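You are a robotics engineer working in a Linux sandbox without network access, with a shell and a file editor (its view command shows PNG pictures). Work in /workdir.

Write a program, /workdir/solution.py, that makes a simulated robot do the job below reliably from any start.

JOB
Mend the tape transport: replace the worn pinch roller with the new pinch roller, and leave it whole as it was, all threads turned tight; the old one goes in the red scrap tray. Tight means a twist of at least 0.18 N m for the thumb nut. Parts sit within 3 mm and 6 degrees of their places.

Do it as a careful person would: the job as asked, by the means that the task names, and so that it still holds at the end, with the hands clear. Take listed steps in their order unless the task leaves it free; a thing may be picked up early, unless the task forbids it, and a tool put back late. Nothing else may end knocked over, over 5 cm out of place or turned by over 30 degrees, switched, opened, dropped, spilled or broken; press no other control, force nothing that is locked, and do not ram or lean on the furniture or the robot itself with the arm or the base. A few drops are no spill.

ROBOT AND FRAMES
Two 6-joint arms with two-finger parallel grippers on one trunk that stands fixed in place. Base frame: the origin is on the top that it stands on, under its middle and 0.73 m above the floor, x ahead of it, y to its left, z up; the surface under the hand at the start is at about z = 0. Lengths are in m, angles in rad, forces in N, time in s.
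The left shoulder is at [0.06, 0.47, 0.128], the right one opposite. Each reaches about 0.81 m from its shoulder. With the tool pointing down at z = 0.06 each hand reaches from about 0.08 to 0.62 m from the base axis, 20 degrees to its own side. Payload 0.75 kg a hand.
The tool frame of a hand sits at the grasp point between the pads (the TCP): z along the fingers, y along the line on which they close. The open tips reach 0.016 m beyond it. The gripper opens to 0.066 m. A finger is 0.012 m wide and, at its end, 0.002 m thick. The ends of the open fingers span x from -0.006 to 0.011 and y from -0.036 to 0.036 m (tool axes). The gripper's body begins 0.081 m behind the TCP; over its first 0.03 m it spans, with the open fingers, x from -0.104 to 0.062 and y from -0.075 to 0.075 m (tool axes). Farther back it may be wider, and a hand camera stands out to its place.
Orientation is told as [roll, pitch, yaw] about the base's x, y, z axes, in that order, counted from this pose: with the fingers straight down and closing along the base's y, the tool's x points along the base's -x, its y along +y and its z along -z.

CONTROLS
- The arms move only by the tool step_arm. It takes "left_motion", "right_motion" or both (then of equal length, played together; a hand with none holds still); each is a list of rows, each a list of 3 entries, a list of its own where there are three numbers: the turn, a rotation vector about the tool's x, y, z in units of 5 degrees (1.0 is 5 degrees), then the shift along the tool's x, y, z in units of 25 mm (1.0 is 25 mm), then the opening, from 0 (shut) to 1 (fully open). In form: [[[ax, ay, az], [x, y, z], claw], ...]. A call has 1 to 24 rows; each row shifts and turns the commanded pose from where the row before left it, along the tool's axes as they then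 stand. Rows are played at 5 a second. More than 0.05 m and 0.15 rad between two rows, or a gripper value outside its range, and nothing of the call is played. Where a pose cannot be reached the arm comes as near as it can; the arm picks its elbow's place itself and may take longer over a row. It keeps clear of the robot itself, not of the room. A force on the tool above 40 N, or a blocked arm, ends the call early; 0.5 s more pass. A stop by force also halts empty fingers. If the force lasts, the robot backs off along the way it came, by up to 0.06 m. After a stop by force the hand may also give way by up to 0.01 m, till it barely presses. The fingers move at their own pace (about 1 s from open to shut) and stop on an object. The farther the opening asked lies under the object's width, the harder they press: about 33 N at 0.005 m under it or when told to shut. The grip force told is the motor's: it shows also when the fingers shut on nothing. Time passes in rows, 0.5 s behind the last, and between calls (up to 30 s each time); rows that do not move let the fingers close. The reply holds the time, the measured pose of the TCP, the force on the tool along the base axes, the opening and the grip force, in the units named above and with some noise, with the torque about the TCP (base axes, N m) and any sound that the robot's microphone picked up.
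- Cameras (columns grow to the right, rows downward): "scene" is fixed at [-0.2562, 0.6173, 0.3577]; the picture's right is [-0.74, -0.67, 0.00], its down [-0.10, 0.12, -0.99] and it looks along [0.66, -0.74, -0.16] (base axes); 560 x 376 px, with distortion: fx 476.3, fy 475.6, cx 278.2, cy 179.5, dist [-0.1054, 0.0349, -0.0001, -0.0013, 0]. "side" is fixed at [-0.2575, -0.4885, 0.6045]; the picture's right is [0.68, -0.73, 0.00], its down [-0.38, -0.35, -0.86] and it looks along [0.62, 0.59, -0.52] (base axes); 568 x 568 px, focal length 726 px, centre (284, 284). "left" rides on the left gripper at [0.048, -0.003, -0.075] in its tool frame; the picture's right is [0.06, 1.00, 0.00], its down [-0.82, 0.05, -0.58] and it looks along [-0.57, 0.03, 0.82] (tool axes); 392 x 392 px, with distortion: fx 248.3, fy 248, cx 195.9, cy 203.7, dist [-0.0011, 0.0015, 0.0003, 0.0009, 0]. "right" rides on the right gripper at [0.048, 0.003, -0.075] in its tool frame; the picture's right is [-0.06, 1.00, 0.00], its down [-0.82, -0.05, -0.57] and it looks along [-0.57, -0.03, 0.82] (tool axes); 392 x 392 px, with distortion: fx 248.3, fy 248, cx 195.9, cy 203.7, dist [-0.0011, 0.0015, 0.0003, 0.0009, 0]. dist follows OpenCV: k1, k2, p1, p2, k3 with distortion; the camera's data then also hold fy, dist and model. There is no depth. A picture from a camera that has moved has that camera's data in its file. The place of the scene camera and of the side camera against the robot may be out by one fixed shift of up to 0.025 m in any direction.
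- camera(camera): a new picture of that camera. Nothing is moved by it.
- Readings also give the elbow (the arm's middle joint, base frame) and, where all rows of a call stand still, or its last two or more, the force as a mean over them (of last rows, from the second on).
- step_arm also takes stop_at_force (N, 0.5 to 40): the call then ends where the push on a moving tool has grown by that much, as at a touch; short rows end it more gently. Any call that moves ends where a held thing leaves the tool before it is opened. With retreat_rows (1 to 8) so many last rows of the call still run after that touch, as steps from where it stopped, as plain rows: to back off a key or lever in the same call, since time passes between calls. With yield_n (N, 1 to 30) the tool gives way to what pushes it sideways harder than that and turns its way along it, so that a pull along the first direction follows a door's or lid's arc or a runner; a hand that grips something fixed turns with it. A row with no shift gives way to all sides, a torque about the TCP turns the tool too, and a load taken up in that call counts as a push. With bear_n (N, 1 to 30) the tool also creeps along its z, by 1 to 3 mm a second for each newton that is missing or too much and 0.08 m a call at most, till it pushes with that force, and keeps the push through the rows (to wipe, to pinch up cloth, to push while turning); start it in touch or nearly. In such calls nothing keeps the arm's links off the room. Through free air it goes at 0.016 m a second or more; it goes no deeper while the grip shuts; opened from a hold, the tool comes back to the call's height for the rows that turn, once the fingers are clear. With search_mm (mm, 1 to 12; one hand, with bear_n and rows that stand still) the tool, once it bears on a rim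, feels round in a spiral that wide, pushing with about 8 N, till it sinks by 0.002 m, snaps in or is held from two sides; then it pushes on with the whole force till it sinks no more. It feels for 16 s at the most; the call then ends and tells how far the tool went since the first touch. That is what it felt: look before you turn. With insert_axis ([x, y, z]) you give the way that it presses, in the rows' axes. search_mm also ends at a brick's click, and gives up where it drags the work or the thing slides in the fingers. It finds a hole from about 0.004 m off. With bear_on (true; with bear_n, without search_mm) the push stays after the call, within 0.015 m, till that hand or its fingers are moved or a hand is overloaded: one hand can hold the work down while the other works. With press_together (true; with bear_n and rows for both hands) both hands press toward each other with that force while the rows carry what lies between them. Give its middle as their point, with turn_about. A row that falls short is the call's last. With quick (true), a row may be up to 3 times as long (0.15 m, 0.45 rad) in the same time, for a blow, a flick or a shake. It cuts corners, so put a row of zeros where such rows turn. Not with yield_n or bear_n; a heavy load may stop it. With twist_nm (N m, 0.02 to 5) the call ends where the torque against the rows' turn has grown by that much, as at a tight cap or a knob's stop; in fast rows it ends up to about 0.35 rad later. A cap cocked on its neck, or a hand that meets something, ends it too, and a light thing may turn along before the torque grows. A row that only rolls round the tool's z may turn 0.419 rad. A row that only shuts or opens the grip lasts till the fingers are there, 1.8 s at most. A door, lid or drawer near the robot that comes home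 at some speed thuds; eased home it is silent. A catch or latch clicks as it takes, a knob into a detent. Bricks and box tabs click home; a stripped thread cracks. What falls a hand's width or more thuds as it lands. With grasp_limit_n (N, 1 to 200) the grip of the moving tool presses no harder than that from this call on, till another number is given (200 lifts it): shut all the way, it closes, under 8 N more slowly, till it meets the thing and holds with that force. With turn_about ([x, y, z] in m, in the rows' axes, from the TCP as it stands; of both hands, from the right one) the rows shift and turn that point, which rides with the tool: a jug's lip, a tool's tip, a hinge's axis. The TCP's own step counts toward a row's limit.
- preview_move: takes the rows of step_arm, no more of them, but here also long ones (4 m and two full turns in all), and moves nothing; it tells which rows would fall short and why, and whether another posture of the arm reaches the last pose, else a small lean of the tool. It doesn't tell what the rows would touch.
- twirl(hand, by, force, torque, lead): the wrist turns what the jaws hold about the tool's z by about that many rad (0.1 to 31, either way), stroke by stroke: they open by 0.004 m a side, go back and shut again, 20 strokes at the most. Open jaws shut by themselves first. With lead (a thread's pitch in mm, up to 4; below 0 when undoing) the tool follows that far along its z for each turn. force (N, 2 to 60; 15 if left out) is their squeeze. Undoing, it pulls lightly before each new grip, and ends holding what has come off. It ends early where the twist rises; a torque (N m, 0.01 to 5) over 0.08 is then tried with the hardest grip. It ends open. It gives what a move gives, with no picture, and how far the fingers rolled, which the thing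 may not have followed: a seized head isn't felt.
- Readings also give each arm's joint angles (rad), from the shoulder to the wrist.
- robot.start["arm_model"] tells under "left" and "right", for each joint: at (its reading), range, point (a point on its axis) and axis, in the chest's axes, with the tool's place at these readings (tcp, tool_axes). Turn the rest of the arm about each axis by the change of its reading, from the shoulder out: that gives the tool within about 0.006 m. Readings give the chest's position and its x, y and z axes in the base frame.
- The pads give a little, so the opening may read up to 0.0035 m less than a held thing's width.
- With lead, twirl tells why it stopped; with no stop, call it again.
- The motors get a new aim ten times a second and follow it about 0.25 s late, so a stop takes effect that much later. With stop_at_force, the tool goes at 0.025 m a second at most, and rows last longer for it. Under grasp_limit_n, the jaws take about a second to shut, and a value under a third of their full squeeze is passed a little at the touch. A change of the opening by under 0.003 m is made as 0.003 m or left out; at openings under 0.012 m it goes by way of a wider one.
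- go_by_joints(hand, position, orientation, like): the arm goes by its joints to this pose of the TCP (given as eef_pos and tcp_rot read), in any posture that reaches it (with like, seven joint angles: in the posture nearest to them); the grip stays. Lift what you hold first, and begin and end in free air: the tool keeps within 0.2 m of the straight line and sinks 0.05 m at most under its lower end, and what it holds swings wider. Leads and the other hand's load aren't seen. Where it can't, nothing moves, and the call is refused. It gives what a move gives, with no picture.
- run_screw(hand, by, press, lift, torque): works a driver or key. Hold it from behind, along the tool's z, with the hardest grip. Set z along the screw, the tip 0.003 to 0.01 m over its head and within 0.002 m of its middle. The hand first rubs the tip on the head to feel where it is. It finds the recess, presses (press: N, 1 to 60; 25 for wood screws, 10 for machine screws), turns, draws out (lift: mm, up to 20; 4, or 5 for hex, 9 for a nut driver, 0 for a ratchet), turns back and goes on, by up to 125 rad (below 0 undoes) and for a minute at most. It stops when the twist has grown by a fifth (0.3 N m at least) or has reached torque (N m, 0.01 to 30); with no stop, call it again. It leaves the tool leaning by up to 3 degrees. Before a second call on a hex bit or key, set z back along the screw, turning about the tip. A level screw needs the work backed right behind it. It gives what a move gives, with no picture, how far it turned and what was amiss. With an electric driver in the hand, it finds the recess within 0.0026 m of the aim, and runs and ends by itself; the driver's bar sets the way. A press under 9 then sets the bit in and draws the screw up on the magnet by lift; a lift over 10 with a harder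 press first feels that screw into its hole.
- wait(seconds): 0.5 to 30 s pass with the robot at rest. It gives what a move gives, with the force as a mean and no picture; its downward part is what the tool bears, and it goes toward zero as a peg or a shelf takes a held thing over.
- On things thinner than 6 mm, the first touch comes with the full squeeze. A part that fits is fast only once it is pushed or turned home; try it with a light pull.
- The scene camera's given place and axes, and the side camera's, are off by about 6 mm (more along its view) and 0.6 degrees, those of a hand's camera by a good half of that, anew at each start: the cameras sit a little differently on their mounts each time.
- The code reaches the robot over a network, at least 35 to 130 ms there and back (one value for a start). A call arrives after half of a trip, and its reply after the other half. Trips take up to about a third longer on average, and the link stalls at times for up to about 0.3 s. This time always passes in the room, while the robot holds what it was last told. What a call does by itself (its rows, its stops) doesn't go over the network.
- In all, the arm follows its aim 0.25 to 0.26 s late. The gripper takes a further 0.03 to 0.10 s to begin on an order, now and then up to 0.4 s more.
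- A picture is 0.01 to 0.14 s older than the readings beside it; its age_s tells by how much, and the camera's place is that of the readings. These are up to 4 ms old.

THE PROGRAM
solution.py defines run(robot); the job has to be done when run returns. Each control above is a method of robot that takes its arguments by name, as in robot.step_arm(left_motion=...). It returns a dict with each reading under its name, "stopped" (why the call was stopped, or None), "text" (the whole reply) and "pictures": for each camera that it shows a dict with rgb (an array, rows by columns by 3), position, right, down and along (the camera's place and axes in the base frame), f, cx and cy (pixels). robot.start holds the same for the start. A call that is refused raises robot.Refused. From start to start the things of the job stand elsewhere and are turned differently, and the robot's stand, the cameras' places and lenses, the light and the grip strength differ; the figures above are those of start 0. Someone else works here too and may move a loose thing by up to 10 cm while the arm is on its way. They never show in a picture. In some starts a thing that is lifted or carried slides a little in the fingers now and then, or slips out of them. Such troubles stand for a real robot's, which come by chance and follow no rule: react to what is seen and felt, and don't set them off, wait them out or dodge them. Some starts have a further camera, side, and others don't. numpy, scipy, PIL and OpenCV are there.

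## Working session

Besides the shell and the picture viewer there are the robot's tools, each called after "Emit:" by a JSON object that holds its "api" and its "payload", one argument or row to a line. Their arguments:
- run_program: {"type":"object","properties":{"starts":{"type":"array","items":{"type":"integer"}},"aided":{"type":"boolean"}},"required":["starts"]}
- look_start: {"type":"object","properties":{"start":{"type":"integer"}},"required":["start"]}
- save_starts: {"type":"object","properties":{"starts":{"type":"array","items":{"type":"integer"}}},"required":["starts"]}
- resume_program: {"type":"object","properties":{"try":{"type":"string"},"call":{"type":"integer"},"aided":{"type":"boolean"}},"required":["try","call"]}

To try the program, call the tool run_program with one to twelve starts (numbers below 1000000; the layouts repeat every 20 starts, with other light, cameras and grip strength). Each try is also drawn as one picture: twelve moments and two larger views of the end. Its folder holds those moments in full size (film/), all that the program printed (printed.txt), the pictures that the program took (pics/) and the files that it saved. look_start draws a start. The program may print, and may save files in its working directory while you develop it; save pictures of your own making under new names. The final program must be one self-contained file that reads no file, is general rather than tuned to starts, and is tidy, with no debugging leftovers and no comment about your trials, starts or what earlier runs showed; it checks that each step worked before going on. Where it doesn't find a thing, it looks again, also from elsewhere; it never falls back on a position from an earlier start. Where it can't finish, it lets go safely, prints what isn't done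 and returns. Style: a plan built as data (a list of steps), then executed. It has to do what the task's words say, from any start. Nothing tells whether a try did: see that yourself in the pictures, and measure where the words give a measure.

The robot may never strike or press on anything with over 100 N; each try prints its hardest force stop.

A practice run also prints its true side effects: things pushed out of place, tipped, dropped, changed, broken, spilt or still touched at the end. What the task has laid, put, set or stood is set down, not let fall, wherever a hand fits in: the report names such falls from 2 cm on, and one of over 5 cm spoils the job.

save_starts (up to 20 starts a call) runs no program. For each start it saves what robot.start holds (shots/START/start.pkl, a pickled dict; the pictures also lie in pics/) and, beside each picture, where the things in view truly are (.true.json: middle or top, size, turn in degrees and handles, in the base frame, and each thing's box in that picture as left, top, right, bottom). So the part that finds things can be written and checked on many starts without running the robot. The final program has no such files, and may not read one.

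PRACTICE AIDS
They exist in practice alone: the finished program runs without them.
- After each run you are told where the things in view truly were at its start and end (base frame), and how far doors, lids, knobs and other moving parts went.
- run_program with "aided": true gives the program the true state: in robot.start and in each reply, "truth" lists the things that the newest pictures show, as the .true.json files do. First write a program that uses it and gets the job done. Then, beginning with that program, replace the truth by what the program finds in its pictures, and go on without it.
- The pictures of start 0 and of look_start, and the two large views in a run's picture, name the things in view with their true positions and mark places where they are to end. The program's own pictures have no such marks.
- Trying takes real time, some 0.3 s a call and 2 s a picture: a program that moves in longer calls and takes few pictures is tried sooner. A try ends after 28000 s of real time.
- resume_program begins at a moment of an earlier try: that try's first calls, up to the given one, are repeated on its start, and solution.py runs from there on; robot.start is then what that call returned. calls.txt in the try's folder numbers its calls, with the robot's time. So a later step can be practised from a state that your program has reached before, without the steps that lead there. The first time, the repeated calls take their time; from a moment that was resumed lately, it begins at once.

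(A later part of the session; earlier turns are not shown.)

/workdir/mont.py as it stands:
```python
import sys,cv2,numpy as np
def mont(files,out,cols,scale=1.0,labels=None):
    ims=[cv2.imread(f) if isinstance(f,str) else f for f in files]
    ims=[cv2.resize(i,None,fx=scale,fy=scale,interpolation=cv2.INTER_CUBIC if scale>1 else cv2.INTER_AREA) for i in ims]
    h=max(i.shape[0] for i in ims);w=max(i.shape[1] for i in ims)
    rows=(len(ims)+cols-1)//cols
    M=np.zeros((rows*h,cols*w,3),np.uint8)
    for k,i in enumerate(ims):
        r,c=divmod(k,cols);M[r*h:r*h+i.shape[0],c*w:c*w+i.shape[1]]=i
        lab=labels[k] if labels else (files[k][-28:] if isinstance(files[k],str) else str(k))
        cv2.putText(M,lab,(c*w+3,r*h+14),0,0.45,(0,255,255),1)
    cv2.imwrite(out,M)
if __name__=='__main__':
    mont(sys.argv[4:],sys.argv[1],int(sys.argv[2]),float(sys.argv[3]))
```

View /workdir/v/side.png

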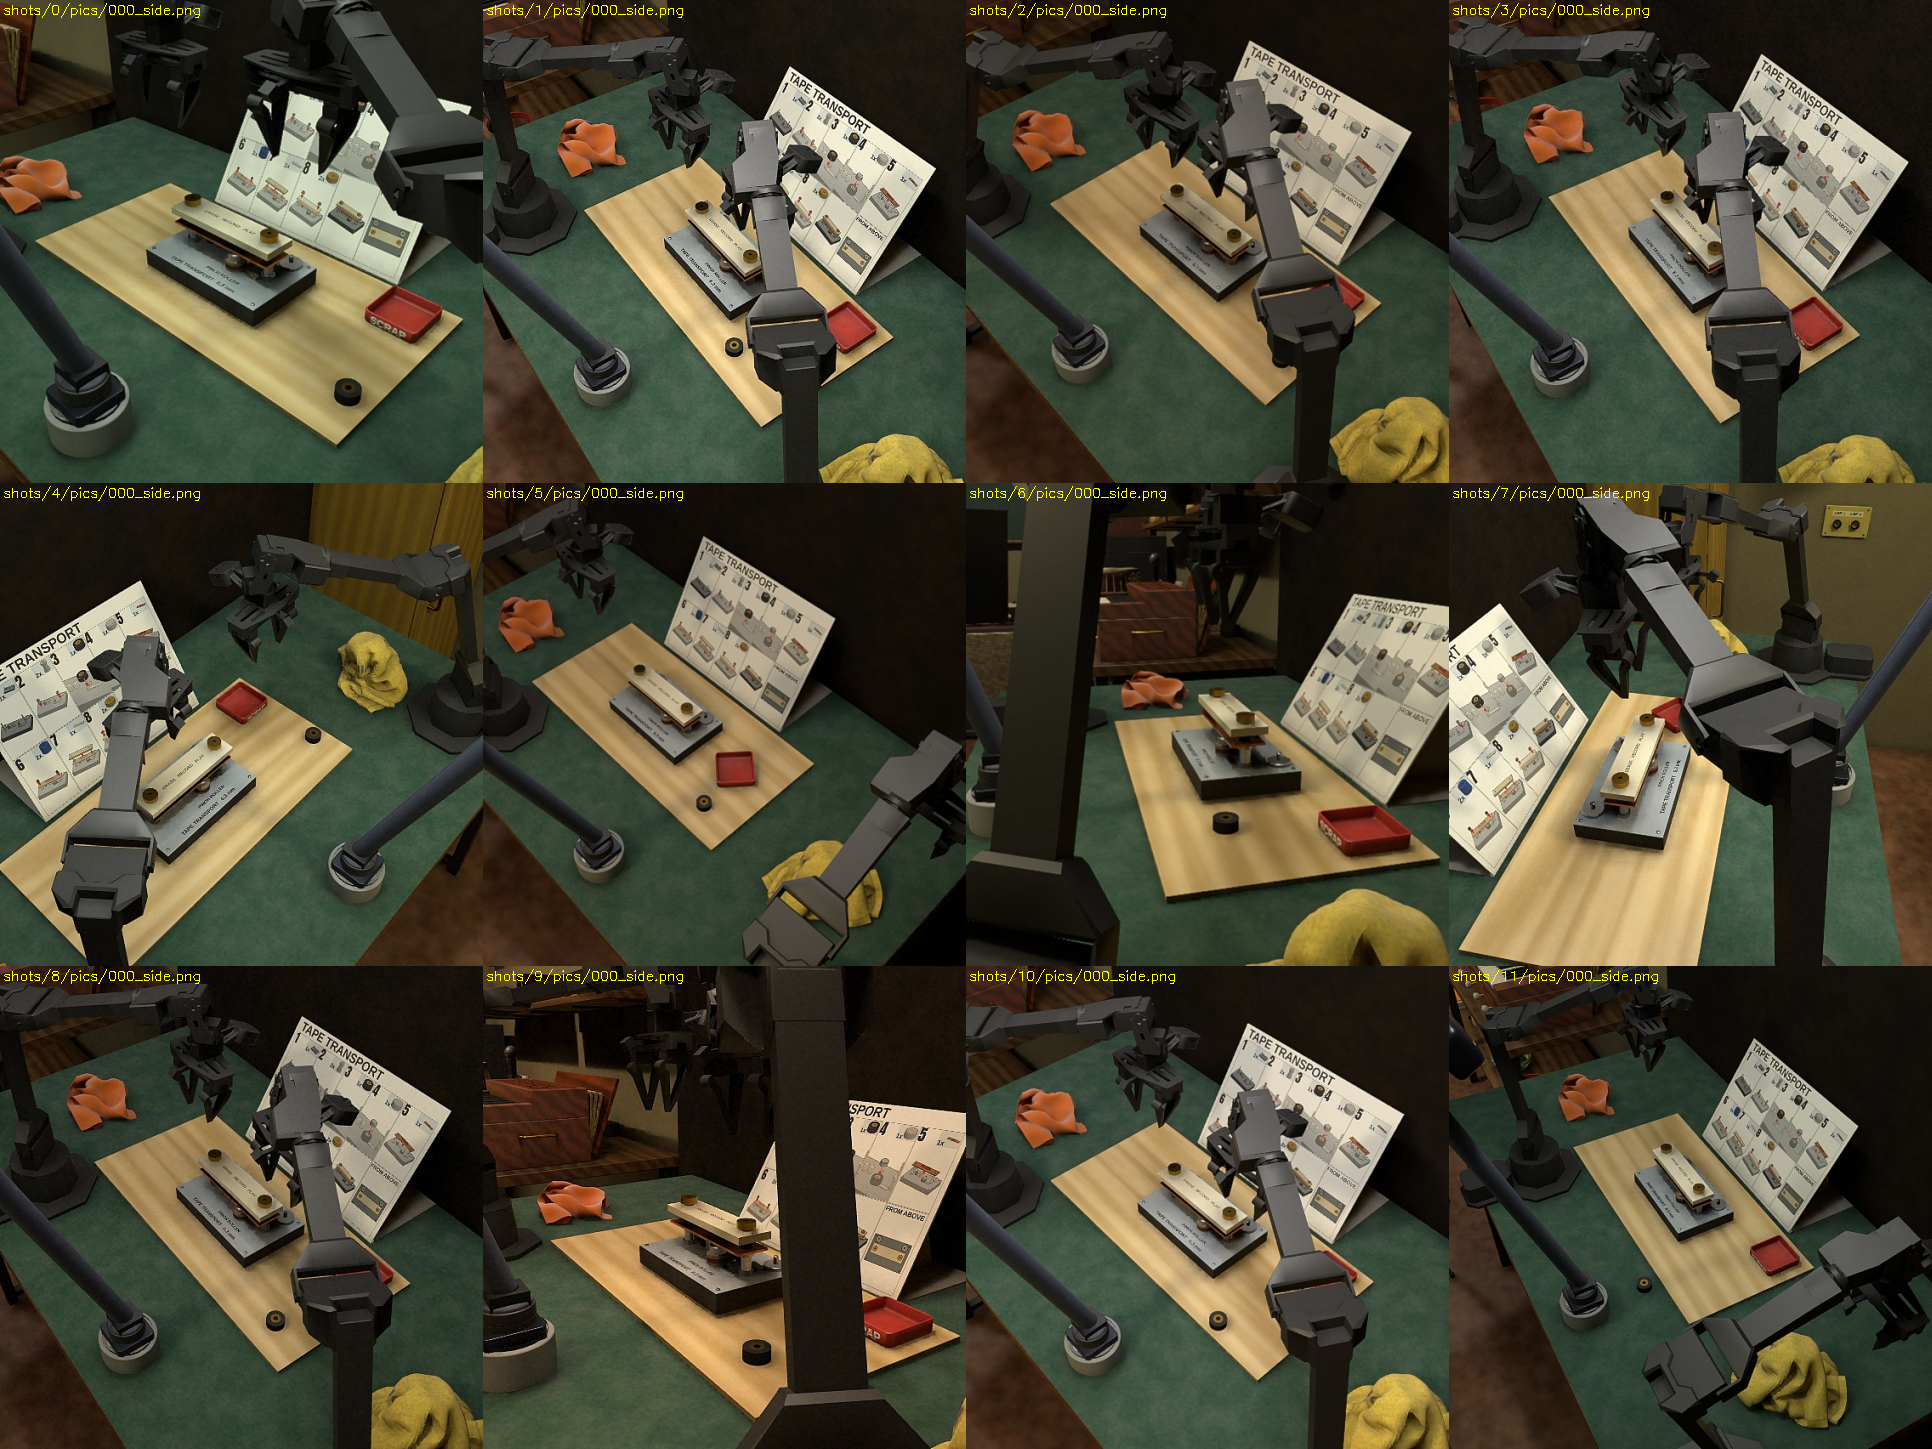

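View /workdir/v/hands.png

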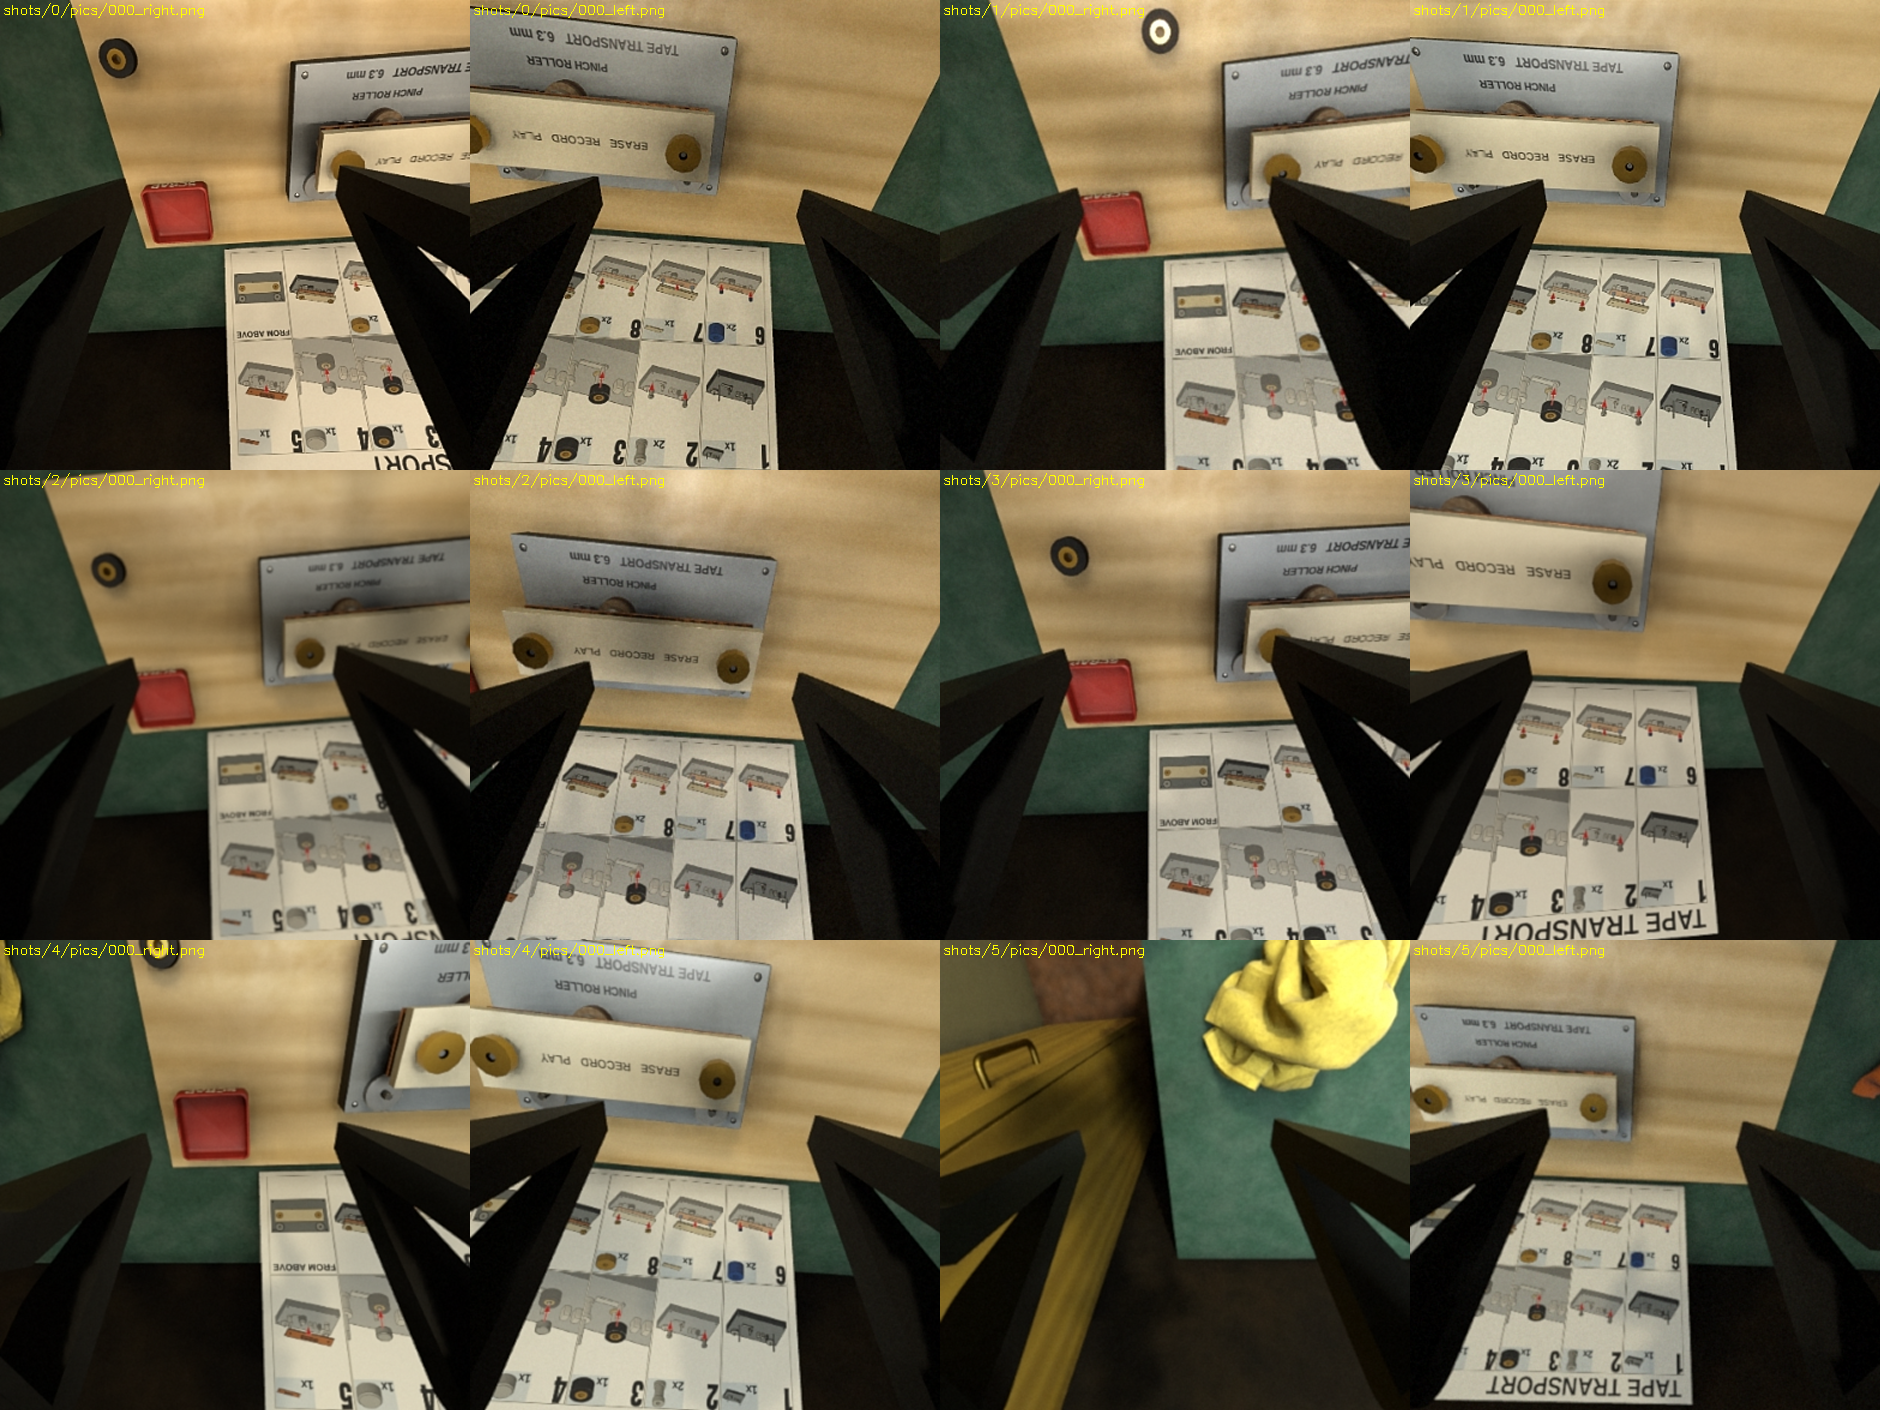

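```bash
cd /workdir; python3 - <<'E'
import json,glob,pickle
names=set()
for s in range(20):
    T={}
    for f in glob.glob(f'shots/{s}/pics/*.true.json'):
        for t in json.load(open(f))['things']:
            T[t['name']]=t; names.add(t['name'])
    d=pickle.load(open(f'shots/{s}/start.pkl','rb'))
    g=lambda n:(T[n]['centre'][:3],T[n]['yaw']) if n in T else None
    print(s,'side' in d['pictures'],'L',d['left_eef_pos'],d['left_tcp_rot'],'R',d['right_eef_pos'],d['right_tcp_rot'],d['chest position'][2])
    print('    deck',g('tape transport'),'board',g('tape transport work board'),'tray',g('red scrap tray'),'new',g('new pinch roller'),'worn',g('worn pinch roller'), 'leaf',g('tape transport leaflet'))
    for n in T:
        if 'size' not in T[n] : print('     ',T[n])
print(names)
E
```

```text
0 True L [0.2992, 0.1907, 0.2784] [0.009, 0.007, 0.0] R [0.2728, -0.0984, 0.3057] [-0.01, 0.003, 0.0] 0.1279
    deck ([0.335, 0.09, 0.066], -90.0) board ([0.335, 0.09, 0.005], -90.0) tray ([0.43, -0.175, 0.02], -90.0) new ([0.246, -0.205, 0.017], -21.0) worn ([0.321, 0.062, 0.056], -90.0) leaf ([0.605, 0.09, 0.133], -90.0)
1 True L [0.3016, 0.1861, 0.2789] [0.008, 0.007, -0.002] R [0.2826, -0.066, 0.277] [-0.012, 0.007, 0.002] 0.1281
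    deck ([0.335, 0.09, 0.066], -90.0) board ([0.335, 0.09, 0.005], -90.0) tray ([0.43, -0.175, 0.02], -90.0) new ([0.23, -0.085, 0.017], -164.0) worn ([0.321, 0.062, 0.056], -90.0) leaf ([0.605, 0.09, 0.133], -90.0)
2 True L [0.2773, 0.086, 0.2778] [0.011, 0.005, 0.0] R [0.2662, -0.1154, 0.312] [-0.009, 0.006, 0.0] 0.128
    deck ([0.335, 0.04, 0.066], -90.0) board ([0.335, 0.04, 0.005], -90.0) tray ([0.43, -0.225, 0.02], -90.0) new ([0.259, -0.247, 0.017], -58.0) worn ([0.321, 0.012, 0.056], -90.0) leaf ([0.605, 0.04, 0.133], -90.0)
3 True L [0.3062, 0.1788, 0.2786] [0.009, 0.007, 0.0] R [0.2796, -0.077, 0.2777] [-0.011, 0.005, 0.0] 0.1281
    deck ([0.335, 0.09, 0.066], -90.0) board ([0.335, 0.09, 0.005], -90.0) tray ([0.43, -0.175, 0.02], -90.0) new ([0.273, -0.177, 0.017], -34.0) worn ([0.321, 0.062, 0.056], -90.0) leaf ([0.605, 0.09, 0.133], -90.0)
4 True L [0.312, 0.169, 0.2783] [0.009, 0.007, -0.002] R [0.33, -0.1289, 0.2779] [-0.011, 0.007, 0.0] 0.128
    deck ([0.335, 0.09, 0.066], -90.0) board ([0.335, 0.09, 0.005], -90.0) tray ([0.43, -0.175, 0.02], -90.0) new ([0.256, -0.208, 0.017], 140.0) worn ([0.321, 0.062, 0.056], -90.0) leaf ([0.605, 0.09, 0.133], -90.0)
      {'name': 'yellow choir t-shirt', 'centre': [0.28, -0.454, 0.033], 'corners': [[0.375, -0.473, 0.019], [0.206, -0.355, 0.006], [0.18, -0.405, 0.001], [0.308, -0.566, 0.006]], 'top_z': 0.115, 'own_corners': [[0.214, -0.457, 0.002], [0.27, -0.459, 0.001], [0.308, -0.553, 0.001], [0.222, -0.376, 0.006]], 'lies_open': 0.2, 'neck': [0.362, -0.46, 0.002]}
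5 True L [0.2705, 0.32, 0.3358] [0.005, 0.005, 0.0] R [0.3007, -0.4701, 0.3266] [0.002, 0.006, 0.002] 0.1279
    deck ([0.335, 0.19, 0.066], -90.0) board ([0.335, 0.19, 0.005], -90.0) tray None new ([0.238, -0.05, 0.017], -107.0) worn ([0.321, 0.162, 0.056], -90.0) leaf ([0.605, 0.19, 0.133], -90.0)
      {'name': 'yellow choir t-shirt', 'centre': [0.28, -0.354, 0.033], 'corners': [[0.375, -0.372, 0.019], [0.206, -0.255, 0.006], [0.18, -0.305, 0.001], [0.308, -0.466, 0.006]], 'top_z': 0.115, 'own_corners': [[0.214, -0.357, 0.002], [0.271, -0.359, 0.001], [0.308, -0.452, 0.001], [0.223, -0.276, 0.006]], 'lies_open': 0.2, 'neck': [0.362, -0.36, 0.002]}
      {'name': 'plywood locker door', 'centre': [0.339, -0.835, 0.325], 'handles': [[0.3, -0.705, 0.03]], 'moves': 'turns', 'axis': [0.0, 0.0, 1.0], 'pivot': [0.335, -0.995, -0.73], 'now': 0.0, 'shut_open': [0.0, 85.0]}
6 True L [0.3172, 0.159, 0.2777] [0.01, 0.007, -0.002] R [0.2778, -0.0841, 0.2776] [-0.01, 0.007, 0.0] 0.1279
    deck ([0.335, 0.09, 0.066], -90.0) board ([0.335, 0.09, 0.005], -90.0) tray ([0.43, -0.175, 0.02], -90.0) new ([0.274, -0.11, 0.017], -56.0) worn ([0.321, 0.062, 0.056], -90.0) leaf ([0.609, 0.122, 0.133], -90.0)
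7 True L [0.3127, 0.1675, 0.3123] [0.009, 0.009, -0.002] R [0.2833, -0.0656, 0.2773] [-0.013, 0.004, 0.0] 0.1279
    deck ([0.335, 0.09, 0.066], -90.0) board ([0.335, 0.09, 0.005], -90.0) tray ([0.314, -0.156, 0.02], -128.0) new ([0.166, -0.161, 0.014], 75.0) worn ([0.321, 0.062, 0.056], -90.0) leaf ([0.605, 0.09, 0.133], -90.0)
8 True L [0.295, 0.197, 0.2791] [0.007, 0.004, -0.002] R [0.2836, -0.0626, 0.2768] [-0.012, 0.005, 0.002] 0.128
    deck ([0.335, 0.14, 0.066], -90.0) board ([0.335, 0.14, 0.005], -90.0) tray ([0.43, -0.125, 0.02], -90.0) new ([0.232, -0.111, 0.017], -5.0) worn ([0.321, 0.112, 0.056], -90.0) leaf ([0.605, 0.14, 0.133], -90.0)
      {'name': 'yellow choir t-shirt', 'centre': [0.28, -0.404, 0.033], 'corners': [[0.375, -0.423, 0.019], [0.206, -0.305, 0.006], [0.18, -0.355, 0.001], [0.308, -0.516, 0.006]], 'top_z': 0.115, 'own_corners': [[0.214, -0.407, 0.002], [0.27, -0.409, 0.001], [0.308, -0.503, 0.001], [0.222, -0.326, 0.006]], 'lies_open': 0.2, 'neck': [0.362, -0.41, 0.002]}
9 True L [0.299, 0.1904, 0.2792] [0.009, 0.004, -0.002] R [0.2784, -0.0792, 0.2774] [-0.01, 0.009, 0.0] 0.1281
    deck ([0.335, 0.09, 0.066], -90.0) board ([0.335, 0.09, 0.005], -90.0) tray ([0.43, -0.175, 0.02], -90.0) new ([0.244, -0.146, 0.017], 69.0) worn ([0.321, 0.062, 0.056], -90.0) leaf ([0.605, 0.09, 0.133], -90.0)
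10 True L [0.2988, 0.1907, 0.2784] [0.01, 0.007, 0.0] R [0.2746, -0.0946, 0.2775] [-0.01, 0.005, 0.0] 0.128
    deck ([0.335, 0.09, 0.066], -90.0) board ([0.335, 0.09, 0.005], -90.0) tray ([0.43, -0.175, 0.02], -90.0) new ([0.202, -0.108, 0.017], 99.0) worn ([0.321, 0.062, 0.056], -90.0) leaf ([0.605, 0.09, 0.133], -90.0)
      {'name': 'yellow choir t-shirt', 'centre': [0.28, -0.454, 0.033], 'corners': [[0.375, -0.473, 0.019], [0.206, -0.355, 0.006], [0.18, -0.405, 0.001], [0.308, -0.566, 0.006]], 'top_z': 0.115, 'own_corners': [[0.214, -0.457, 0.002], [0.27, -0.459, 0.001], [0.308, -0.553, 0.001], [0.222, -0.376, 0.006]], 'lies_open': 0.2, 'neck': [0.362, -0.46, 0.002]}
11 True L [0.3106, 0.3167, 0.3578] [0.005, 0.007, 0.002] R [0.3003, -0.4702, 0.3261] [-0.004, 0.009, 0.004] 0.128
    deck ([0.335, 0.19, 0.066], -90.0) board ([0.335, 0.19, 0.005], -90.0) tray None new ([0.138, -0.001, 0.008], 106.0) worn ([0.321, 0.162, 0.056], -90.0) leaf ([0.605, 0.19, 0.133], -90.0)
      {'name': 'yellow choir t-shirt', 'centre': [0.28, -0.354, 0.033], 'corners': [[0.375, -0.372, 0.019], [0.206, -0.255, 0.006], [0.18, -0.305, 0.001], [0.308, -0.466, 0.006]], 'top_z': 0.115, 'own_corners': [[0.214, -0.357, 0.002], [0.271, -0.359, 0.001], [0.308, -0.452, 0.001], [0.223, -0.276, 0.006]], 'lies_open': 0.2, 'neck': [0.362, -0.36, 0.002]}
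      {'name': 'plywood locker door', 'centre': [0.339, -0.835, 0.325], 'handles': [[0.3, -0.705, 0.03]], 'moves': 'turns', 'axis': [0.0, 0.0, 1.0], 'pivot': [0.335, -0.995, -0.73], 'now': 0.0, 'shut_open': [0.0, 85.0]}
12 True L [0.3167, 0.1592, 0.2791] [0.007, 0.007, -0.002] R [0.2759, -0.0895, 0.2771] [-0.012, 0.007, 0.002] 0.128
    deck ([0.335, 0.09, 0.066], -90.0) board ([0.335, 0.09, 0.005], -90.0) tray ([0.43, -0.175, 0.02], -90.0) new ([0.188, -0.161, 0.017], 64.0) worn ([0.321, 0.062, 0.056], -90.0) leaf ([0.605, 0.09, 0.133], -90.0)
      {'name': 'yellow choir t-shirt', 'centre': [0.28, -0.454, 0.033], 'corners': [[0.375, -0.473, 0.019], [0.206, -0.355, 0.006], [0.18, -0.405, 0.001], [0.308, -0.566, 0.006]], 'top_z': 0.115, 'own_corners': [[0.214, -0.457, 0.002], [0.27, -0.459, 0.001], [0.308, -0.553, 0.001], [0.222, -0.376, 0.006]], 'lies_open': 0.2, 'neck': [0.362, -0.46, 0.002]}
13 True L [0.2898, 0.2045, 0.2783] [0.008, 0.007, -0.002] R [0.2696, -0.107, 0.3115] [-0.012, 0.007, 0.0] 0.1282
    deck ([0.335, 0.09, 0.066], -90.0) board ([0.335, 0.09, 0.005], -90.0) tray ([0.286, -0.186, 0.02], -91.0) new ([0.141, -0.127, 0.008], 67.0) worn ([0.321, 0.062, 0.056], -90.0) leaf ([0.605, 0.052, 0.133], -90.0)
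      {'name': 'yellow choir t-shirt', 'centre': [0.28, -0.454, 0.033], 'corners': [[0.375, -0.473, 0.019], [0.206, -0.355, 0.006], [0.18, -0.405, 0.001], [0.308, -0.566, 0.006]], 'top_z': 0.115, 'own_corners': [[0.214, -0.457, 0.002], [0.27, -0.459, 0.001], [0.308, -0.553, 0.001], [0.222, -0.376, 0.006]], 'lies_open': 0.2, 'neck': [0.362, -0.46, 0.002]}
14 True L [0.2693, 0.1089, 0.3103] [0.011, 0.005, 0.0] R [0.3276, -0.1351, 0.2777] [-0.009, 0.007, 0.002] 0.1279
    deck ([0.335, 0.09, 0.066], -90.0) board ([0.335, 0.09, 0.005], -90.0) tray ([0.43, -0.175, 0.02], -90.0) new ([0.264, -0.2, 0.017], 72.0) worn ([0.321, 0.062, 0.056], -90.0) leaf ([0.605, 0.09, 0.133], -90.0)
      {'name': 'yellow choir t-shirt', 'centre': [0.28, -0.454, 0.033], 'corners': [[0.375, -0.473, 0.019], [0.206, -0.355, 0.006], [0.18, -0.405, 0.001], [0.308, -0.566, 0.006]], 'top_z': 0.115, 'own_corners': [[0.214, -0.457, 0.002], [0.27, -0.459, 0.001], [0.308, -0.553, 0.001], [0.222, -0.376, 0.006]], 'lies_open': 0.2, 'neck': [0.362, -0.46, 0.002]}
15 True L [0.3244, 0.1436, 0.2778] [0.009, 0.007, -0.002] R [0.2813, -0.0718, 0.2776] [-0.012, 0.005, 0.002] 0.1278
    deck ([0.335, 0.09, 0.066], -90.0) board ([0.335, 0.09, 0.005], -90.0) tray ([0.43, -0.175, 0.02], -90.0) new ([0.268, -0.133, 0.017], 142.0) worn ([0.321, 0.062, 0.056], -90.0) leaf ([0.605, 0.09, 0.133], -90.0)
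16 True L [0.2893, 0.2047, 0.2789] [0.009, 0.007, -0.002] R [0.2818, -0.0699, 0.2771] [-0.012, 0.007, 0.002] 0.1281
    deck ([0.335, 0.09, 0.066], -90.0) board ([0.335, 0.09, 0.005], -90.0) tray ([0.352, -0.13, 0.02], 31.0) new ([0.211, -0.123, 0.017], -77.0) worn ([0.321, 0.062, 0.056], -90.0) leaf ([0.605, 0.09, 0.133], -90.0)
17 True L [0.2616, 0.1256, 0.311] [0.009, 0.005, 0.0] R [0.282, -0.0705, 0.2772] [-0.012, 0.007, 0.0] 0.1281
    deck ([0.335, 0.09, 0.066], -90.0) board ([0.335, 0.09, 0.005], -90.0) tray ([0.43, -0.175, 0.02], -90.0) new ([0.268, -0.105, 0.017], -17.0) worn ([0.321, 0.062, 0.056], -90.0) leaf ([0.605, 0.09, 0.133], -90.0)
18 True L [0.3182, 0.1564, 0.2788] [0.007, 0.007, -0.002] R [0.2731, -0.0982, 0.2779] [-0.009, 0.005, 0.002] 0.1281
    deck ([0.335, 0.04, 0.066], -90.0) board ([0.335, 0.04, 0.005], -90.0) tray ([0.293, -0.203, 0.02], -1.0) new ([0.166, -0.184, 0.014], -12.0) worn ([0.321, 0.012, 0.056], -90.0) leaf ([0.605, 0.04, 0.133], -90.0)
19 True L [0.3011, 0.1876, 0.2788] [0.007, 0.005, -0.002] R [0.2806, -0.0736, 0.2773] [-0.01, 0.009, 0.002] 0.128
    deck ([0.335, 0.09, 0.066], -90.0) board ([0.335, 0.09, 0.005], -90.0) tray ([0.43, -0.175, 0.02], -90.0) new ([0.117, -0.1, 0.008], -142.0) worn ([0.321, 0.062, 0.056], -90.0) leaf ([0.606, 0.094, 0.133], -90.0)
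{'head cover', 'tape transport leaflet', 'tape guide', 'scrap', 'tape transport', 'new pinch roller', 'thumb nut', 'plywood locker door', 'red scrap tray', 'cover spacer', 'head shield', 'tape transport work board', 'roller cap', 'yellow choir t-shirt', 'worn pinch roller'}
```

```bash
cd /workdir; cat > solution.py <<'E'
import numpy as np, os, sys, time
from scipy.spatial.transform import Rotation as Rot
R0=np.diag([-1.,1,-1])
def Rrpy(r): return Rot.from_euler('xyz',r).as_matrix()@R0
def run(robot):
    print(os.getcwd(), os.path.exists('/workdir/mont.py'), [a for a in dir(robot) if not a.startswith('_')])
    st={'r':robot.start}
    def show(tag,r,h):
        print(tag,r['t'],r[h+'_eef_pos'],r[h+'_tcp_rot'],r[h+'_contact_force'],r[h+'_gripper_width'],r['stopped'],list(r.get('pictures',{})))
    def move(h,p,rpy,g=1):
        r=st['r'];p0=np.array(r[h+'_eef_pos']);Ra=Rrpy(r[h+'_tcp_rot']);Rb=Rrpy(rpy)
        rv=Rot.from_matrix(Ra.T@Rb).as_rotvec();d=np.array(p)-p0
        n=int(max(2,np.ceil(np.linalg.norm(d)/0.025),np.ceil(np.linalg.norm(rv)/0.1)))
        rows=[];Rc=Ra
        for i in range(n):
            rows.append([list(np.degrees(rv/n)/5),list(Rc.T@d/n/0.025),g]);Rc=Rc@Rot.from_rotvec(rv/n).as_matrix()
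        r=robot.step_arm(**{h+'_motion':rows});st['r']=r;show('move %s %s'%(p,rpy),r,h);return r
    r=robot.step_arm(left_motion=[[[0,0,0],[0,0,0],1]]);show('zero',r,'left');print(r['text']);print(r.keys())
    for i in range(3):
        r=robot.step_arm(left_motion=[[[0,0,0],[0,0,0],1]]);show('zero',r,'left')
    for i in range(6):
        r=robot.step_arm(left_motion=[[[0,0,0],[0,0.04,0],1]]);show('y+1',r,'left')
    for i in range(6):
        r=robot.step_arm(left_motion=[[[0,0,0],[0,0,0.04],1]]);show('z+1',r,'left')
    st['r']=r
    move('right',[0.27,-0.25,0.3],[0,0,0])
    for y in (0.21,0.09,-0.03):
        move('left',[0.44,y,0.25],[0,-0.45,0]);r=robot.camera(camera='left')
        move('left',[0.43,y,0.16],[0,-0.45,0]);r=robot.camera(camera='left')
        move('left',[0.44,y,0.25],[0,-0.45,0])
    print(r['text'],r.keys())
    move('left',[0.22,0.09,0.2],[0,0,0]);robot.camera(camera='left')
    move('left',[0.22,0.09,0.10],[0,-0.4,0]);robot.camera(camera='left')
    move('left',[0.22,0.09,0.07],[0,-0.7,0]);robot.camera(camera='left')
    move('left',[0.22,0.09,0.2],[0,0,0])
    move('left',[0.335,0.172,0.16],[0,0,0]);robot.camera(camera='left')
    move('left',[0.335,0.172,0.16],[0,0,0],0);r=robot.camera(camera='left')
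    print(r.get('truth'))
E
```

```text
(no output)
```

Emit:
{"api": "run_program", "payload": {
  "starts": [0],
  "aided": true
}}

```text
start 0: the program ran to its end; ended at 40 s after 43 calls; force stops 0; side effects: none; picture: runs/002_start0/film.png
truly, at the start (base frame, m): tape guide middle [0.335, 0.172, 0.063], turned -90.0 degrees; tape guide middle [0.335, 0.008, 0.063], turned -90.0 degrees; new pinch roller middle [0.246, -0.205, 0.017], turned -21.0 degrees; roller cap middle [0.321, 0.062, 0.07], turned -90.0 degrees; head shield middle [0.335, 0.09, 0.088], turned -90.0 degrees; cover spacer middle [0.335, 0.172, 0.092], turned -90.0 degrees; head cover middle [0.335, 0.09, 0.105], turned -90.0 degrees; thumb nut middle [0.335, 0.172, 0.118], turned -90.0 degrees; thumb nut middle [0.335, 0.008, 0.118], turned -90.0 degrees; worn pinch roller middle [0.321, 0.062, 0.056], turned -90.0 degrees; scrap top [0.43, -0.175, 0.013], turned -90.0 degrees; tape transport middle [0.335, 0.09, 0.066], turned -90.0 degrees; tape transport work board middle [0.335, 0.09, 0.005], turned -90.0 degrees; red scrap tray middle [0.43, -0.175, 0.02], turned -90.0 degrees; tape transport leaflet middle [0.605, 0.09, 0.133], turned -90.0 degrees
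truly, at the end (base frame, m): tape guide middle [0.335, 0.172, 0.063], turned -90.0 degrees; tape guide middle [0.335, 0.008, 0.063], turned -90.0 degrees; new pinch roller middle [0.246, -0.205, 0.017], turned -21.0 degrees; roller cap middle [0.321, 0.062, 0.07], turned -90.0 degrees; head shield middle [0.335, 0.09, 0.088], turned -90.0 degrees; cover spacer middle [0.335, 0.172, 0.092], turned -90.0 degrees; head cover middle [0.335, 0.09, 0.105], turned -90.0 degrees; thumb nut middle [0.335, 0.172, 0.118], turned -90.0 degrees; thumb nut middle [0.335, 0.008, 0.118], turned -90.0 degrees; worn pinch roller middle [0.321, 0.062, 0.056], turned -90.0 degrees; scrap top [0.43, -0.175, 0.013], turned -90.0 degrees; tape transport middle [0.335, 0.09, 0.066], turned -90.0 degrees; tape transport work board middle [0.335, 0.09, 0.005], turned -90.0 degrees; tape transport leaflet middle [0.605, 0.09, 0.133], turned -90.0 degrees; red scrap tray middle [0.43, -0.175, 0.02], turned -90.0 degrees; yellow choir t-shirt middle [0.28, -0.454, 0.033], its own corners (two of the hem, then the upper outer ends) [[0.214, -0.457, 0.002], [0.271, -0.459, 0.001], [0.308, -0.552, 0.001], [0.223, -0.376, 0.006]], the middle of its top edge [0.362, -0.46, 0.002], 20% lying open
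, -9.9, 2.2] 0.0 None []
[{'name': 'tape guide', 'centre': [0.335, 0.172, 0.063], 'size': [0.022, 0.021, 0.036], 'yaw': -90.0, 'tilt': 0, 'foot_top_z': [0.045, 0.081]}, {'name': 'tape guide', 'centre': [0.335, 0.008, 0.063], 'size': [0.022, 0.021, 0.036], 'yaw': -90.0, 'tilt': 0, 'foot_top_z': [0.045, 0.081]}, {'name': 'new pinch roller', 'centre': [0.246, -0.205, 0.017], 'size': [0.034, 0.034, 0.016], 'yaw': -21.0, 'tilt': 0, 'foot_top_z': [0.009, 0.025]}, {'name': 'roller cap', 'centre': [0.321, 0.062, 0.07], 'size': [0.024, 0.024, 0.011], 'yaw': -90.0, 'tilt': 0, 'foot_top_z': [0.065, 0.076]}, {'name': 'head shield', 'centre': [0.335, 0.09, 0.088], 'size': [0.2, 0.052, 0.015], 'yaw': -90.0, 'tilt': 0, 'foot_top_z': [0.081, 0.096]}, {'name': 'cover spacer', 'centre': [0.335, 0.172, 0.092], 'size': [0.018, 0.017, 0.014], 'yaw': -90.0, 'tilt': 0, 'foot_top_z': [0.085, 0.099]}, {'name': 'head cover', 'centre': [0.335, 0.09, 0.105], 'size': [0.208, 0.056, 0.012], 'yaw': -90.0, 'tilt': 0, 'foot_top_z': [0.099, 0.111]}, {'name': 'thumb nut', 'centre': [0.335, 0.172, 0.118], 'size': [0.028, 0.028, 0.014], 'yaw': -90.0, 'tilt': 0, 'foot_top_z': [0.111, 0.125]}, {'name': 'thumb nut', 'centre': [0.335, 0.008, 0.118], 'size': [0.028, 0.028, 0.014], 'yaw': -90.0, 'tilt': 0, 'foot_top_z': [0.111, 0.125]}, {'name': 'worn pinch roller', 'centre': [0.321, 0.062, 0.056], 'size': [0.034, 0.034, 0.016], 'yaw': -90.0, 'tilt': 0, 'foot_top_z': [0.048, 0.064]}, {'name': 'scrap', 'top': [0.43, -0.175, 0.013], 'size': [0.079, 0.079], 'yaw': -90.0}, {'name': 'tape transport', 'centre': [0.335, 0.09, 0.066], 'size': [0.24, 0.15, 0.113], 'yaw': -90.0, 'tilt': 0, 'foot_top_z': [0.009, 0.122]}, {'name': 'tape transport work board', 'centre': [0.335, 0.09, 0.005], 'size': [0.66, 0.32, 0.009], 'yaw':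 -90.0, 'tilt': 0, 'foot_top_z': [0.0, 0.009]}, {'name': 'tape transport leaflet', 'centre': [0.605, 0.09, 0.133], 'size': [0.42, 0.193, 0.265], 'yaw': -90.0, 'tilt': 0, 'foot_top_z': [0.0, 0.265]}, {'name': 'red scrap tray', 'centre': [0.43, -0.175, 0.02], 'size': [0.085, 0.085, 0.022], 'yaw': -90.0, 'tilt': 0, 'foot_top_z': [0.009, 0.031]}, {'name': 'yellow choir t-shirt', 'centre': [0.28, -0.454, 0.033], 'corners': [[0.375, -0.472, 0.019], [0.206, -0.355, 0.006], [0.18, -0.405, 0.001], [0.308, -0.566, 0.006]], 'top_z': 0.115, 'own_corners': [[0.214, -0.457, 0.002], [0.271, -0.459, 0.001], [0.308, -0.552, 0.001], [0.223, -0.376, 0.006]], 'lies_open': 0.2, 'neck': [0.362, -0.46, 0.002]}]
```

```bash
cd /workdir; ls runs/002_start0 runs/002_start0/pics; head -c 7000 runs/002_start0/printed.txt; head -20 runs/002_start0/calls.txt | cut -c1-200
```

```text
runs/002_start0:
calls.txt
film
film.png
pics
printed.txt
solution.py

runs/002_start0/pics:
000_left.json
000_left.png
000_right.json
000_right.png
000_scene.json
000_scene.png
000_side.json
000_side.png
022_left.json
022_left.png
024_left.json
024_left.png
027_left.json
027_left.png
030_left.json
030_left.png
033_left.json
033_left.png
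035_left.json
035_left.png
039_left.json
039_left.png
041_left.json
041_left.png
044_left.json
044_left.png
047_left.json
047_left.png
050_left.json
050_left.png
/workdir/runs/002_start0 True ['Refused', 'start']
zero 0.8 [0.2992, 0.1907, 0.2784] [0.009, 0.007, 0.0] [0.1, -1.1, 0.5] 0.0659 None []
t: 0.8
left_eef_pos: [0.2992, 0.1907, 0.2784]
left_tcp_rot: [0.009, 0.007, 0.0]
left_contact_force: [0.1, -1.1, 0.5]
left_mean force: [0.73, -0.04, 0.8]
left_torque: [0.03, 0.02, -0.01]
left_gripper_width: 0.0659
left_grip_force: 0.1
left_joint angles: [0.862, 0.052, 0.0, 1.339, 0.0, 1.763, 0.862]
left_elbow: [0.1092, 0.413, 0.425]
right_eef_pos: [0.2726, -0.0983, 0.3058]
right_tcp_rot: [-0.008, 0.005, 0.0]
right_contact_force: [-1.6, -1.6, -1.8]
right_mean force: [-1.16, -1.1, -1.5]
right_torque: [0.08, -0.14, -0.01]
right_gripper_width: 0.0659
right_grip_force: 0.1
right_joint angles: [1.051, 0.325, 0.0, 0.862, 0.0, 1.965, 1.051]
right_elbow: [0.1361, -0.3381, 0.3928]
left joints allow a turn about the tool's z of: [3.84, -2.094]
chest position: [-0.0001, 0.0001, 0.1279]
chest axes: [[1.0, 0.0, 0.0], [0.0, 1.0, 0.0], [0.0, 0.0, 1.0]]
dict_keys(['stopped', 'text', 't', 'left_eef_pos', 'left_tcp_rot', 'left_contact_force', 'left_mean force', 'left_torque', 'left_gripper_width', 'left_grip_force', 'left_joint angles', 'left_elbow', 'right_eef_pos', 'right_tcp_rot', 'right_contact_force', 'right_mean force', 'right_torque', 'right_gripper_width', 'right_grip_force', 'right_joint angles', 'right_elbow', "left joints allow a turn about the tool's z of", 'chest position', 'chest axes', 'truth', 'pictures'])
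zero 1.6 [0.2992, 0.1907, 0.2784] [0.009, 0.007, 0.0] [0.4, -0.4, 0.4] 0.0659 None []
zero 2.4 [0.2992, 0.1907, 0.2784] [0.009, 0.007, 0.0] [0.0, 0.4, 0.9] 0.0659 None []
zero 3.2 [0.2992, 0.1907, 0.2784] [0.009, 0.007, 0.0] [0.0, -0.1, 0.3] 0.0659 None []
y+1 4.0 [0.2991, 0.1907, 0.2784] [0.009, 0.007, 0.0] [0.8, -1.1, -0.3] 0.0659 None []
y+1 4.8 [0.2992, 0.1907, 0.2783] [0.009, 0.007, 0.0] [4.0, -5.5, 4.8] 0.0659 None []
y+1 5.5 [0.2995, 0.1914, 0.2775] [0.01, 0.009, 0.0] [5.5, -8.9, 6.6] 0.0659 None []
y+1 6.3 [0.2995, 0.1915, 0.2774] [0.01, 0.009, 0.0] [5.8, -7.9, 6.6] 0.0659 None []
y+1 7.1 [0.2999, 0.192, 0.2772] [0.012, 0.009, 0.0] [3.9, -6.0, 3.9] 0.0659 None []
y+1 7.9 [0.3002, 0.1929, 0.2762] [0.014, 0.012, 0.0] [7.5, -10.4, 7.6] 0.0659 None []
z+1 8.7 [0.3002, 0.1933, 0.2757] [0.016, 0.012, 0.0] [7.2, -10.2, 7.4] 0.0659 None []
z+1 9.5 [0.3007, 0.1939, 0.2754] [0.016, 0.014, 0.0] [6.5, -10.0, 8.4] 0.0659 None []
z+1 10.3 [0.3008, 0.1938, 0.2736] [0.017, 0.014, 0.0] [8.3, -9.5, 7.5] 0.0659 None []
z+1 11.1 [0.3006, 0.194, 0.2726] [0.017, 0.014, 0.0] [8.6, -8.8, 7.5] 0.0659 None []
z+1 11.9 [0.3005, 0.1939, 0.2717] [0.017, 0.016, 0.0] [8.2, -9.7, 8.5] 0.0659 None []
z+1 12.7 [0.3006, 0.1939, 0.2698] [0.019, 0.016, 0.0] [8.0, -9.1, 7.5] 0.0659 None []
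move [0.27, -0.25, 0.3] [0, 0, 0] 14.7 [0.2715, -0.2465, 0.2985] [-0.007, 0.011, -0.002] [8.3, 8.7, 7.6] 0.0659 None []
move [0.44, 0.21, 0.25] [0, -0.45, 0] 16.4 [0.4363, 0.2118, 0.2583] [-0.028, -0.456, 0.012] [0.0, -2.1, 6.3] 0.0659 None []
move [0.43, 0.21, 0.16] [0, -0.45, 0] 18.1 [0.4332, 0.2118, 0.1613] [0.005, -0.459, 0.005] [3.0, -1.1, 5.3] 0.0659 None []
move [0.44, 0.21, 0.25] [0, -0.45, 0] 19.6 [0.4382, 0.2073, 0.2363] [0.019, -0.435, -0.012] [-6.4, 3.8, -7.2] 0.0659 None []
move [0.44, 0.09, 0.25] [0, -0.45, 0] 21.2 [0.4406, 0.0932, 0.2592] [-0.007, -0.456, -0.001] [-12.1, 16.6, -9.7] 0.0659 None []
move [0.43, 0.09, 0.16] [0, -0.45, 0] 22.7 [0.4319, 0.0872, 0.1518] [0.011, -0.44, 0.0] [9.5, -12.0, 3.7] 0.0659 None []
move [0.44, 0.09, 0.25] [0, -0.45, 0] 24.5 [0.438, 0.0899, 0.2503] [-0.002, -0.452, -0.002] [-7.7, 9.2, -8.7] 0.0659 None []
move [0.44, -0.03, 0.25] [0, -0.45, 0] 25.9 [0.4409, 0.0375, 0.2631] [-0.026, -0.466, 0.012] [1.2, -1.0, 2.2] 0.0659 None []
move [0.43, -0.03, 0.16] [0, -0.45, 0] 27.5 [0.428, -0.0119, 0.1769] [0.012, -0.447, -0.006] [-5.2, 10.4, -0.7] 0.0659 None []
move [0.44, -0.03, 0.25] [0, -0.45, 0] 28.4 [0.428, -0.0121, 0.1769] [0.012, -0.447, -0.006] [-5.2, 9.7, -1.1] 0.0659 None []
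taken dict_keys(['stopped', 'text', 'taken', 'truth', 'pictures'])
move [0.22, 0.09, 0.2] [0, 0, 0] 31.0 [0.2238, 0.0859, 0.1909] [0.014, -0.002, 0.0] [7.3, -14.9, 3.5] 0.0659 None []
move [0.22, 0.09, 0.1] [0, -0.4, 0] 32.5 [0.2162, 0.091, 0.1115] [-0.017, -0.398, 0.009] [1.3, -5.9, 3.2] 0.0659 None []
move [0.22, 0.09, 0.07] [0, -0.7, 0] 34.0 [0.2205, 0.0888, 0.0724] [-0.021, -0.705, 0.014] [1.2, -2.3, 4.5] 0.0659 None []
move [0.22, 0.09, 0.2] [0, 0, 0] 36.3 [0.2196, 0.0931, 0.1895] [0.021, -0.001, -0.009] [-4.7, 8.4, -6.8] 0.0659 None []
move [0.335, 0.172, 0.16] [0, 0, 0] 38.1 [0.3327, 0.1692, 0.1585] [0.004, 0.012, 0.004] [8.9, -9.7, 3.5] 0.0659 None []
move [0.335, 0.172, 0.16] [0, 0, 0] 39.7 [0.3362, 0.1723, 0.1582] [0.005, 0.007, 0.003] [10.0, -9.9, 2.2] 0.0 None []
[{'name': 'tape guide', 'centre': [0.335, 0.172, 0.063], 'size': [0.022, 0.021, 0.036], 'yaw': -90.0, 'tilt': 0, 'foot_top_z': [0.045, 0.081]}, {'name': 'tape guide', 'centre': [0.335, 0.008, 0.063], 'size': [0.022, 0.021, 0.036], 'yaw': -90.0, 'tilt': 0, 'foot_top_z': [0.045, 0.081]}, {'name': 'new pinch roller', 'centre': [0.246, -0.205, 0.017], 'size': [0.034, 0.034, 0.016], 'yaw': -21.0, 'tilt': 0, 'foot_top_z': [0.009, 0.025]}, {'name': 'roller cap', 'centre': [0.321, 0.062, 0.07], 'size': [0.024, 0.024, 0.011], 'yaw': -90.0, 'tilt': 0, 'foot_top_z': [0.065, 0.076]}, {'name': 'head shield', 'centre': [0.335, 0.09, 0.088], 'size': [0.2, 0.052, 0.015], 'yaw': -90.0, 'tilt': 0, 'foot_top_z': [0.081, 0.096]}, {'name': 'cover spacer', 'centre': [0.335, 0.172, 0.092], 'size': [0.018, 0.017, 0.014], 'yaw': -90.0, 'tilt': 0, 'foot_top_z': [0.085, 0.099]}, {'name': 'head cover', 'centre': [0.335, 0.09, 0.105], 'size': [0.208, 0.056, 0.012], 'yaw': -90.0, 'tilt': 0, 'foot_top_z': [0.099, 0.111]}, {'name':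 'thumb nut', 'centre': [0.335, 0.172, 0.118], 'size': [0.028, 0.028, 0.014], 'yaw': -90.0, 'tilt': 0, 'foot_top_z': [0.111, 0.125]}, {'name': 'thumb nut', 'centre': [0.335, 0.008, 0.118], 'size': [0.028, 0.028, 0.014], 'yaw': -90.0, 'tilt': 0, 'foot_top_z': [0.111, 0.125]}, {'name': 'worn pinch roller', 'centre': [0.321, 0.062, 0.056], 'size': [0.034, 0.034, 0.016], 'yaw': -90.0, 'tilt': 0, 'foot_top_z': [0.048, 0.064]}, {'name': 'scrap', 'top': [0.43, -0.175, 0.013], 'size': [0.079, 0.079], 'yaw': -90.0}, {'name': 'tape transport', 'centre': [0.335, 0.09, 0.066], 'size': [0.24, 0.15, 0.113], 'yaw': -90.0, 'tilt': 0, 'foot_top_z': [0.009, 0.122]}, {'name': 'tape transport work board', 'centre': [0.335, 0.09, 0.005], 'size': [0.66, 0.32, 0.009], 'yaw': -90.0, 'tilt': 0, 'foot_top_z': [0.0, 0.009]}, {'name': 'tape transport leaflet', 'centre': [0.605, 0.09, 0.133], 'size': [0.42, 0.193, 0.265], 'yaw': -90.0, 'tilt': 0, 'foot_top_z': [0.0, 0.265]}, {'name': 'red scrap tray', 'centre': [0.43, -0.175, 0.02], 'size': [0.085, 0.085, 0.022], 'yaw': -90.0, 'tilt': 0, 'foot_top_z': [0.009, 0.031]}, {'name': 'yellow choir t-shirt', 'centre': [0.28, -0.454, 0.033], 'corners': [[0.375, -0.472, 0.019], [0.21 0.8 s step_arm
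2 1.6 s step_arm
3 2.4 s step_arm
4 3.2 s step_arm
5 4.0 s step_arm
6 4.8 s step_arm
7 5.5 s step_arm
8 6.3 s step_arm
9 7.1 s step_arm
10 7.9 s step_arm
11 8.7 s step_arm
12 9.5 s step_arm
13 10.3 s step_arm
14 11.1 s step_arm
15 11.9 s step_arm
16 12.7 s step_arm
17 14.7 s step_arm
18 16.4 s step_arm
19 16.5 s camera
20 18.1 s step_arm
```

```bash
cd /workdir; python3 - <<'E'
import cv2,glob
from mont import mont
fs=sorted(glob.glob('runs/002_start0/pics/0[2-9]*.png'))
ims=[cv2.rotate(cv2.imread(f),cv2.ROTATE_180) for f in fs]
mont(ims[:6],'v/a.png',3,1.6,[f[-12:] for f in fs[:6]])
mont(ims[6:],'v/b.png',3,1.6,[f[-12:] for f in fs[6:]])
E
```

```text
(no output)
```

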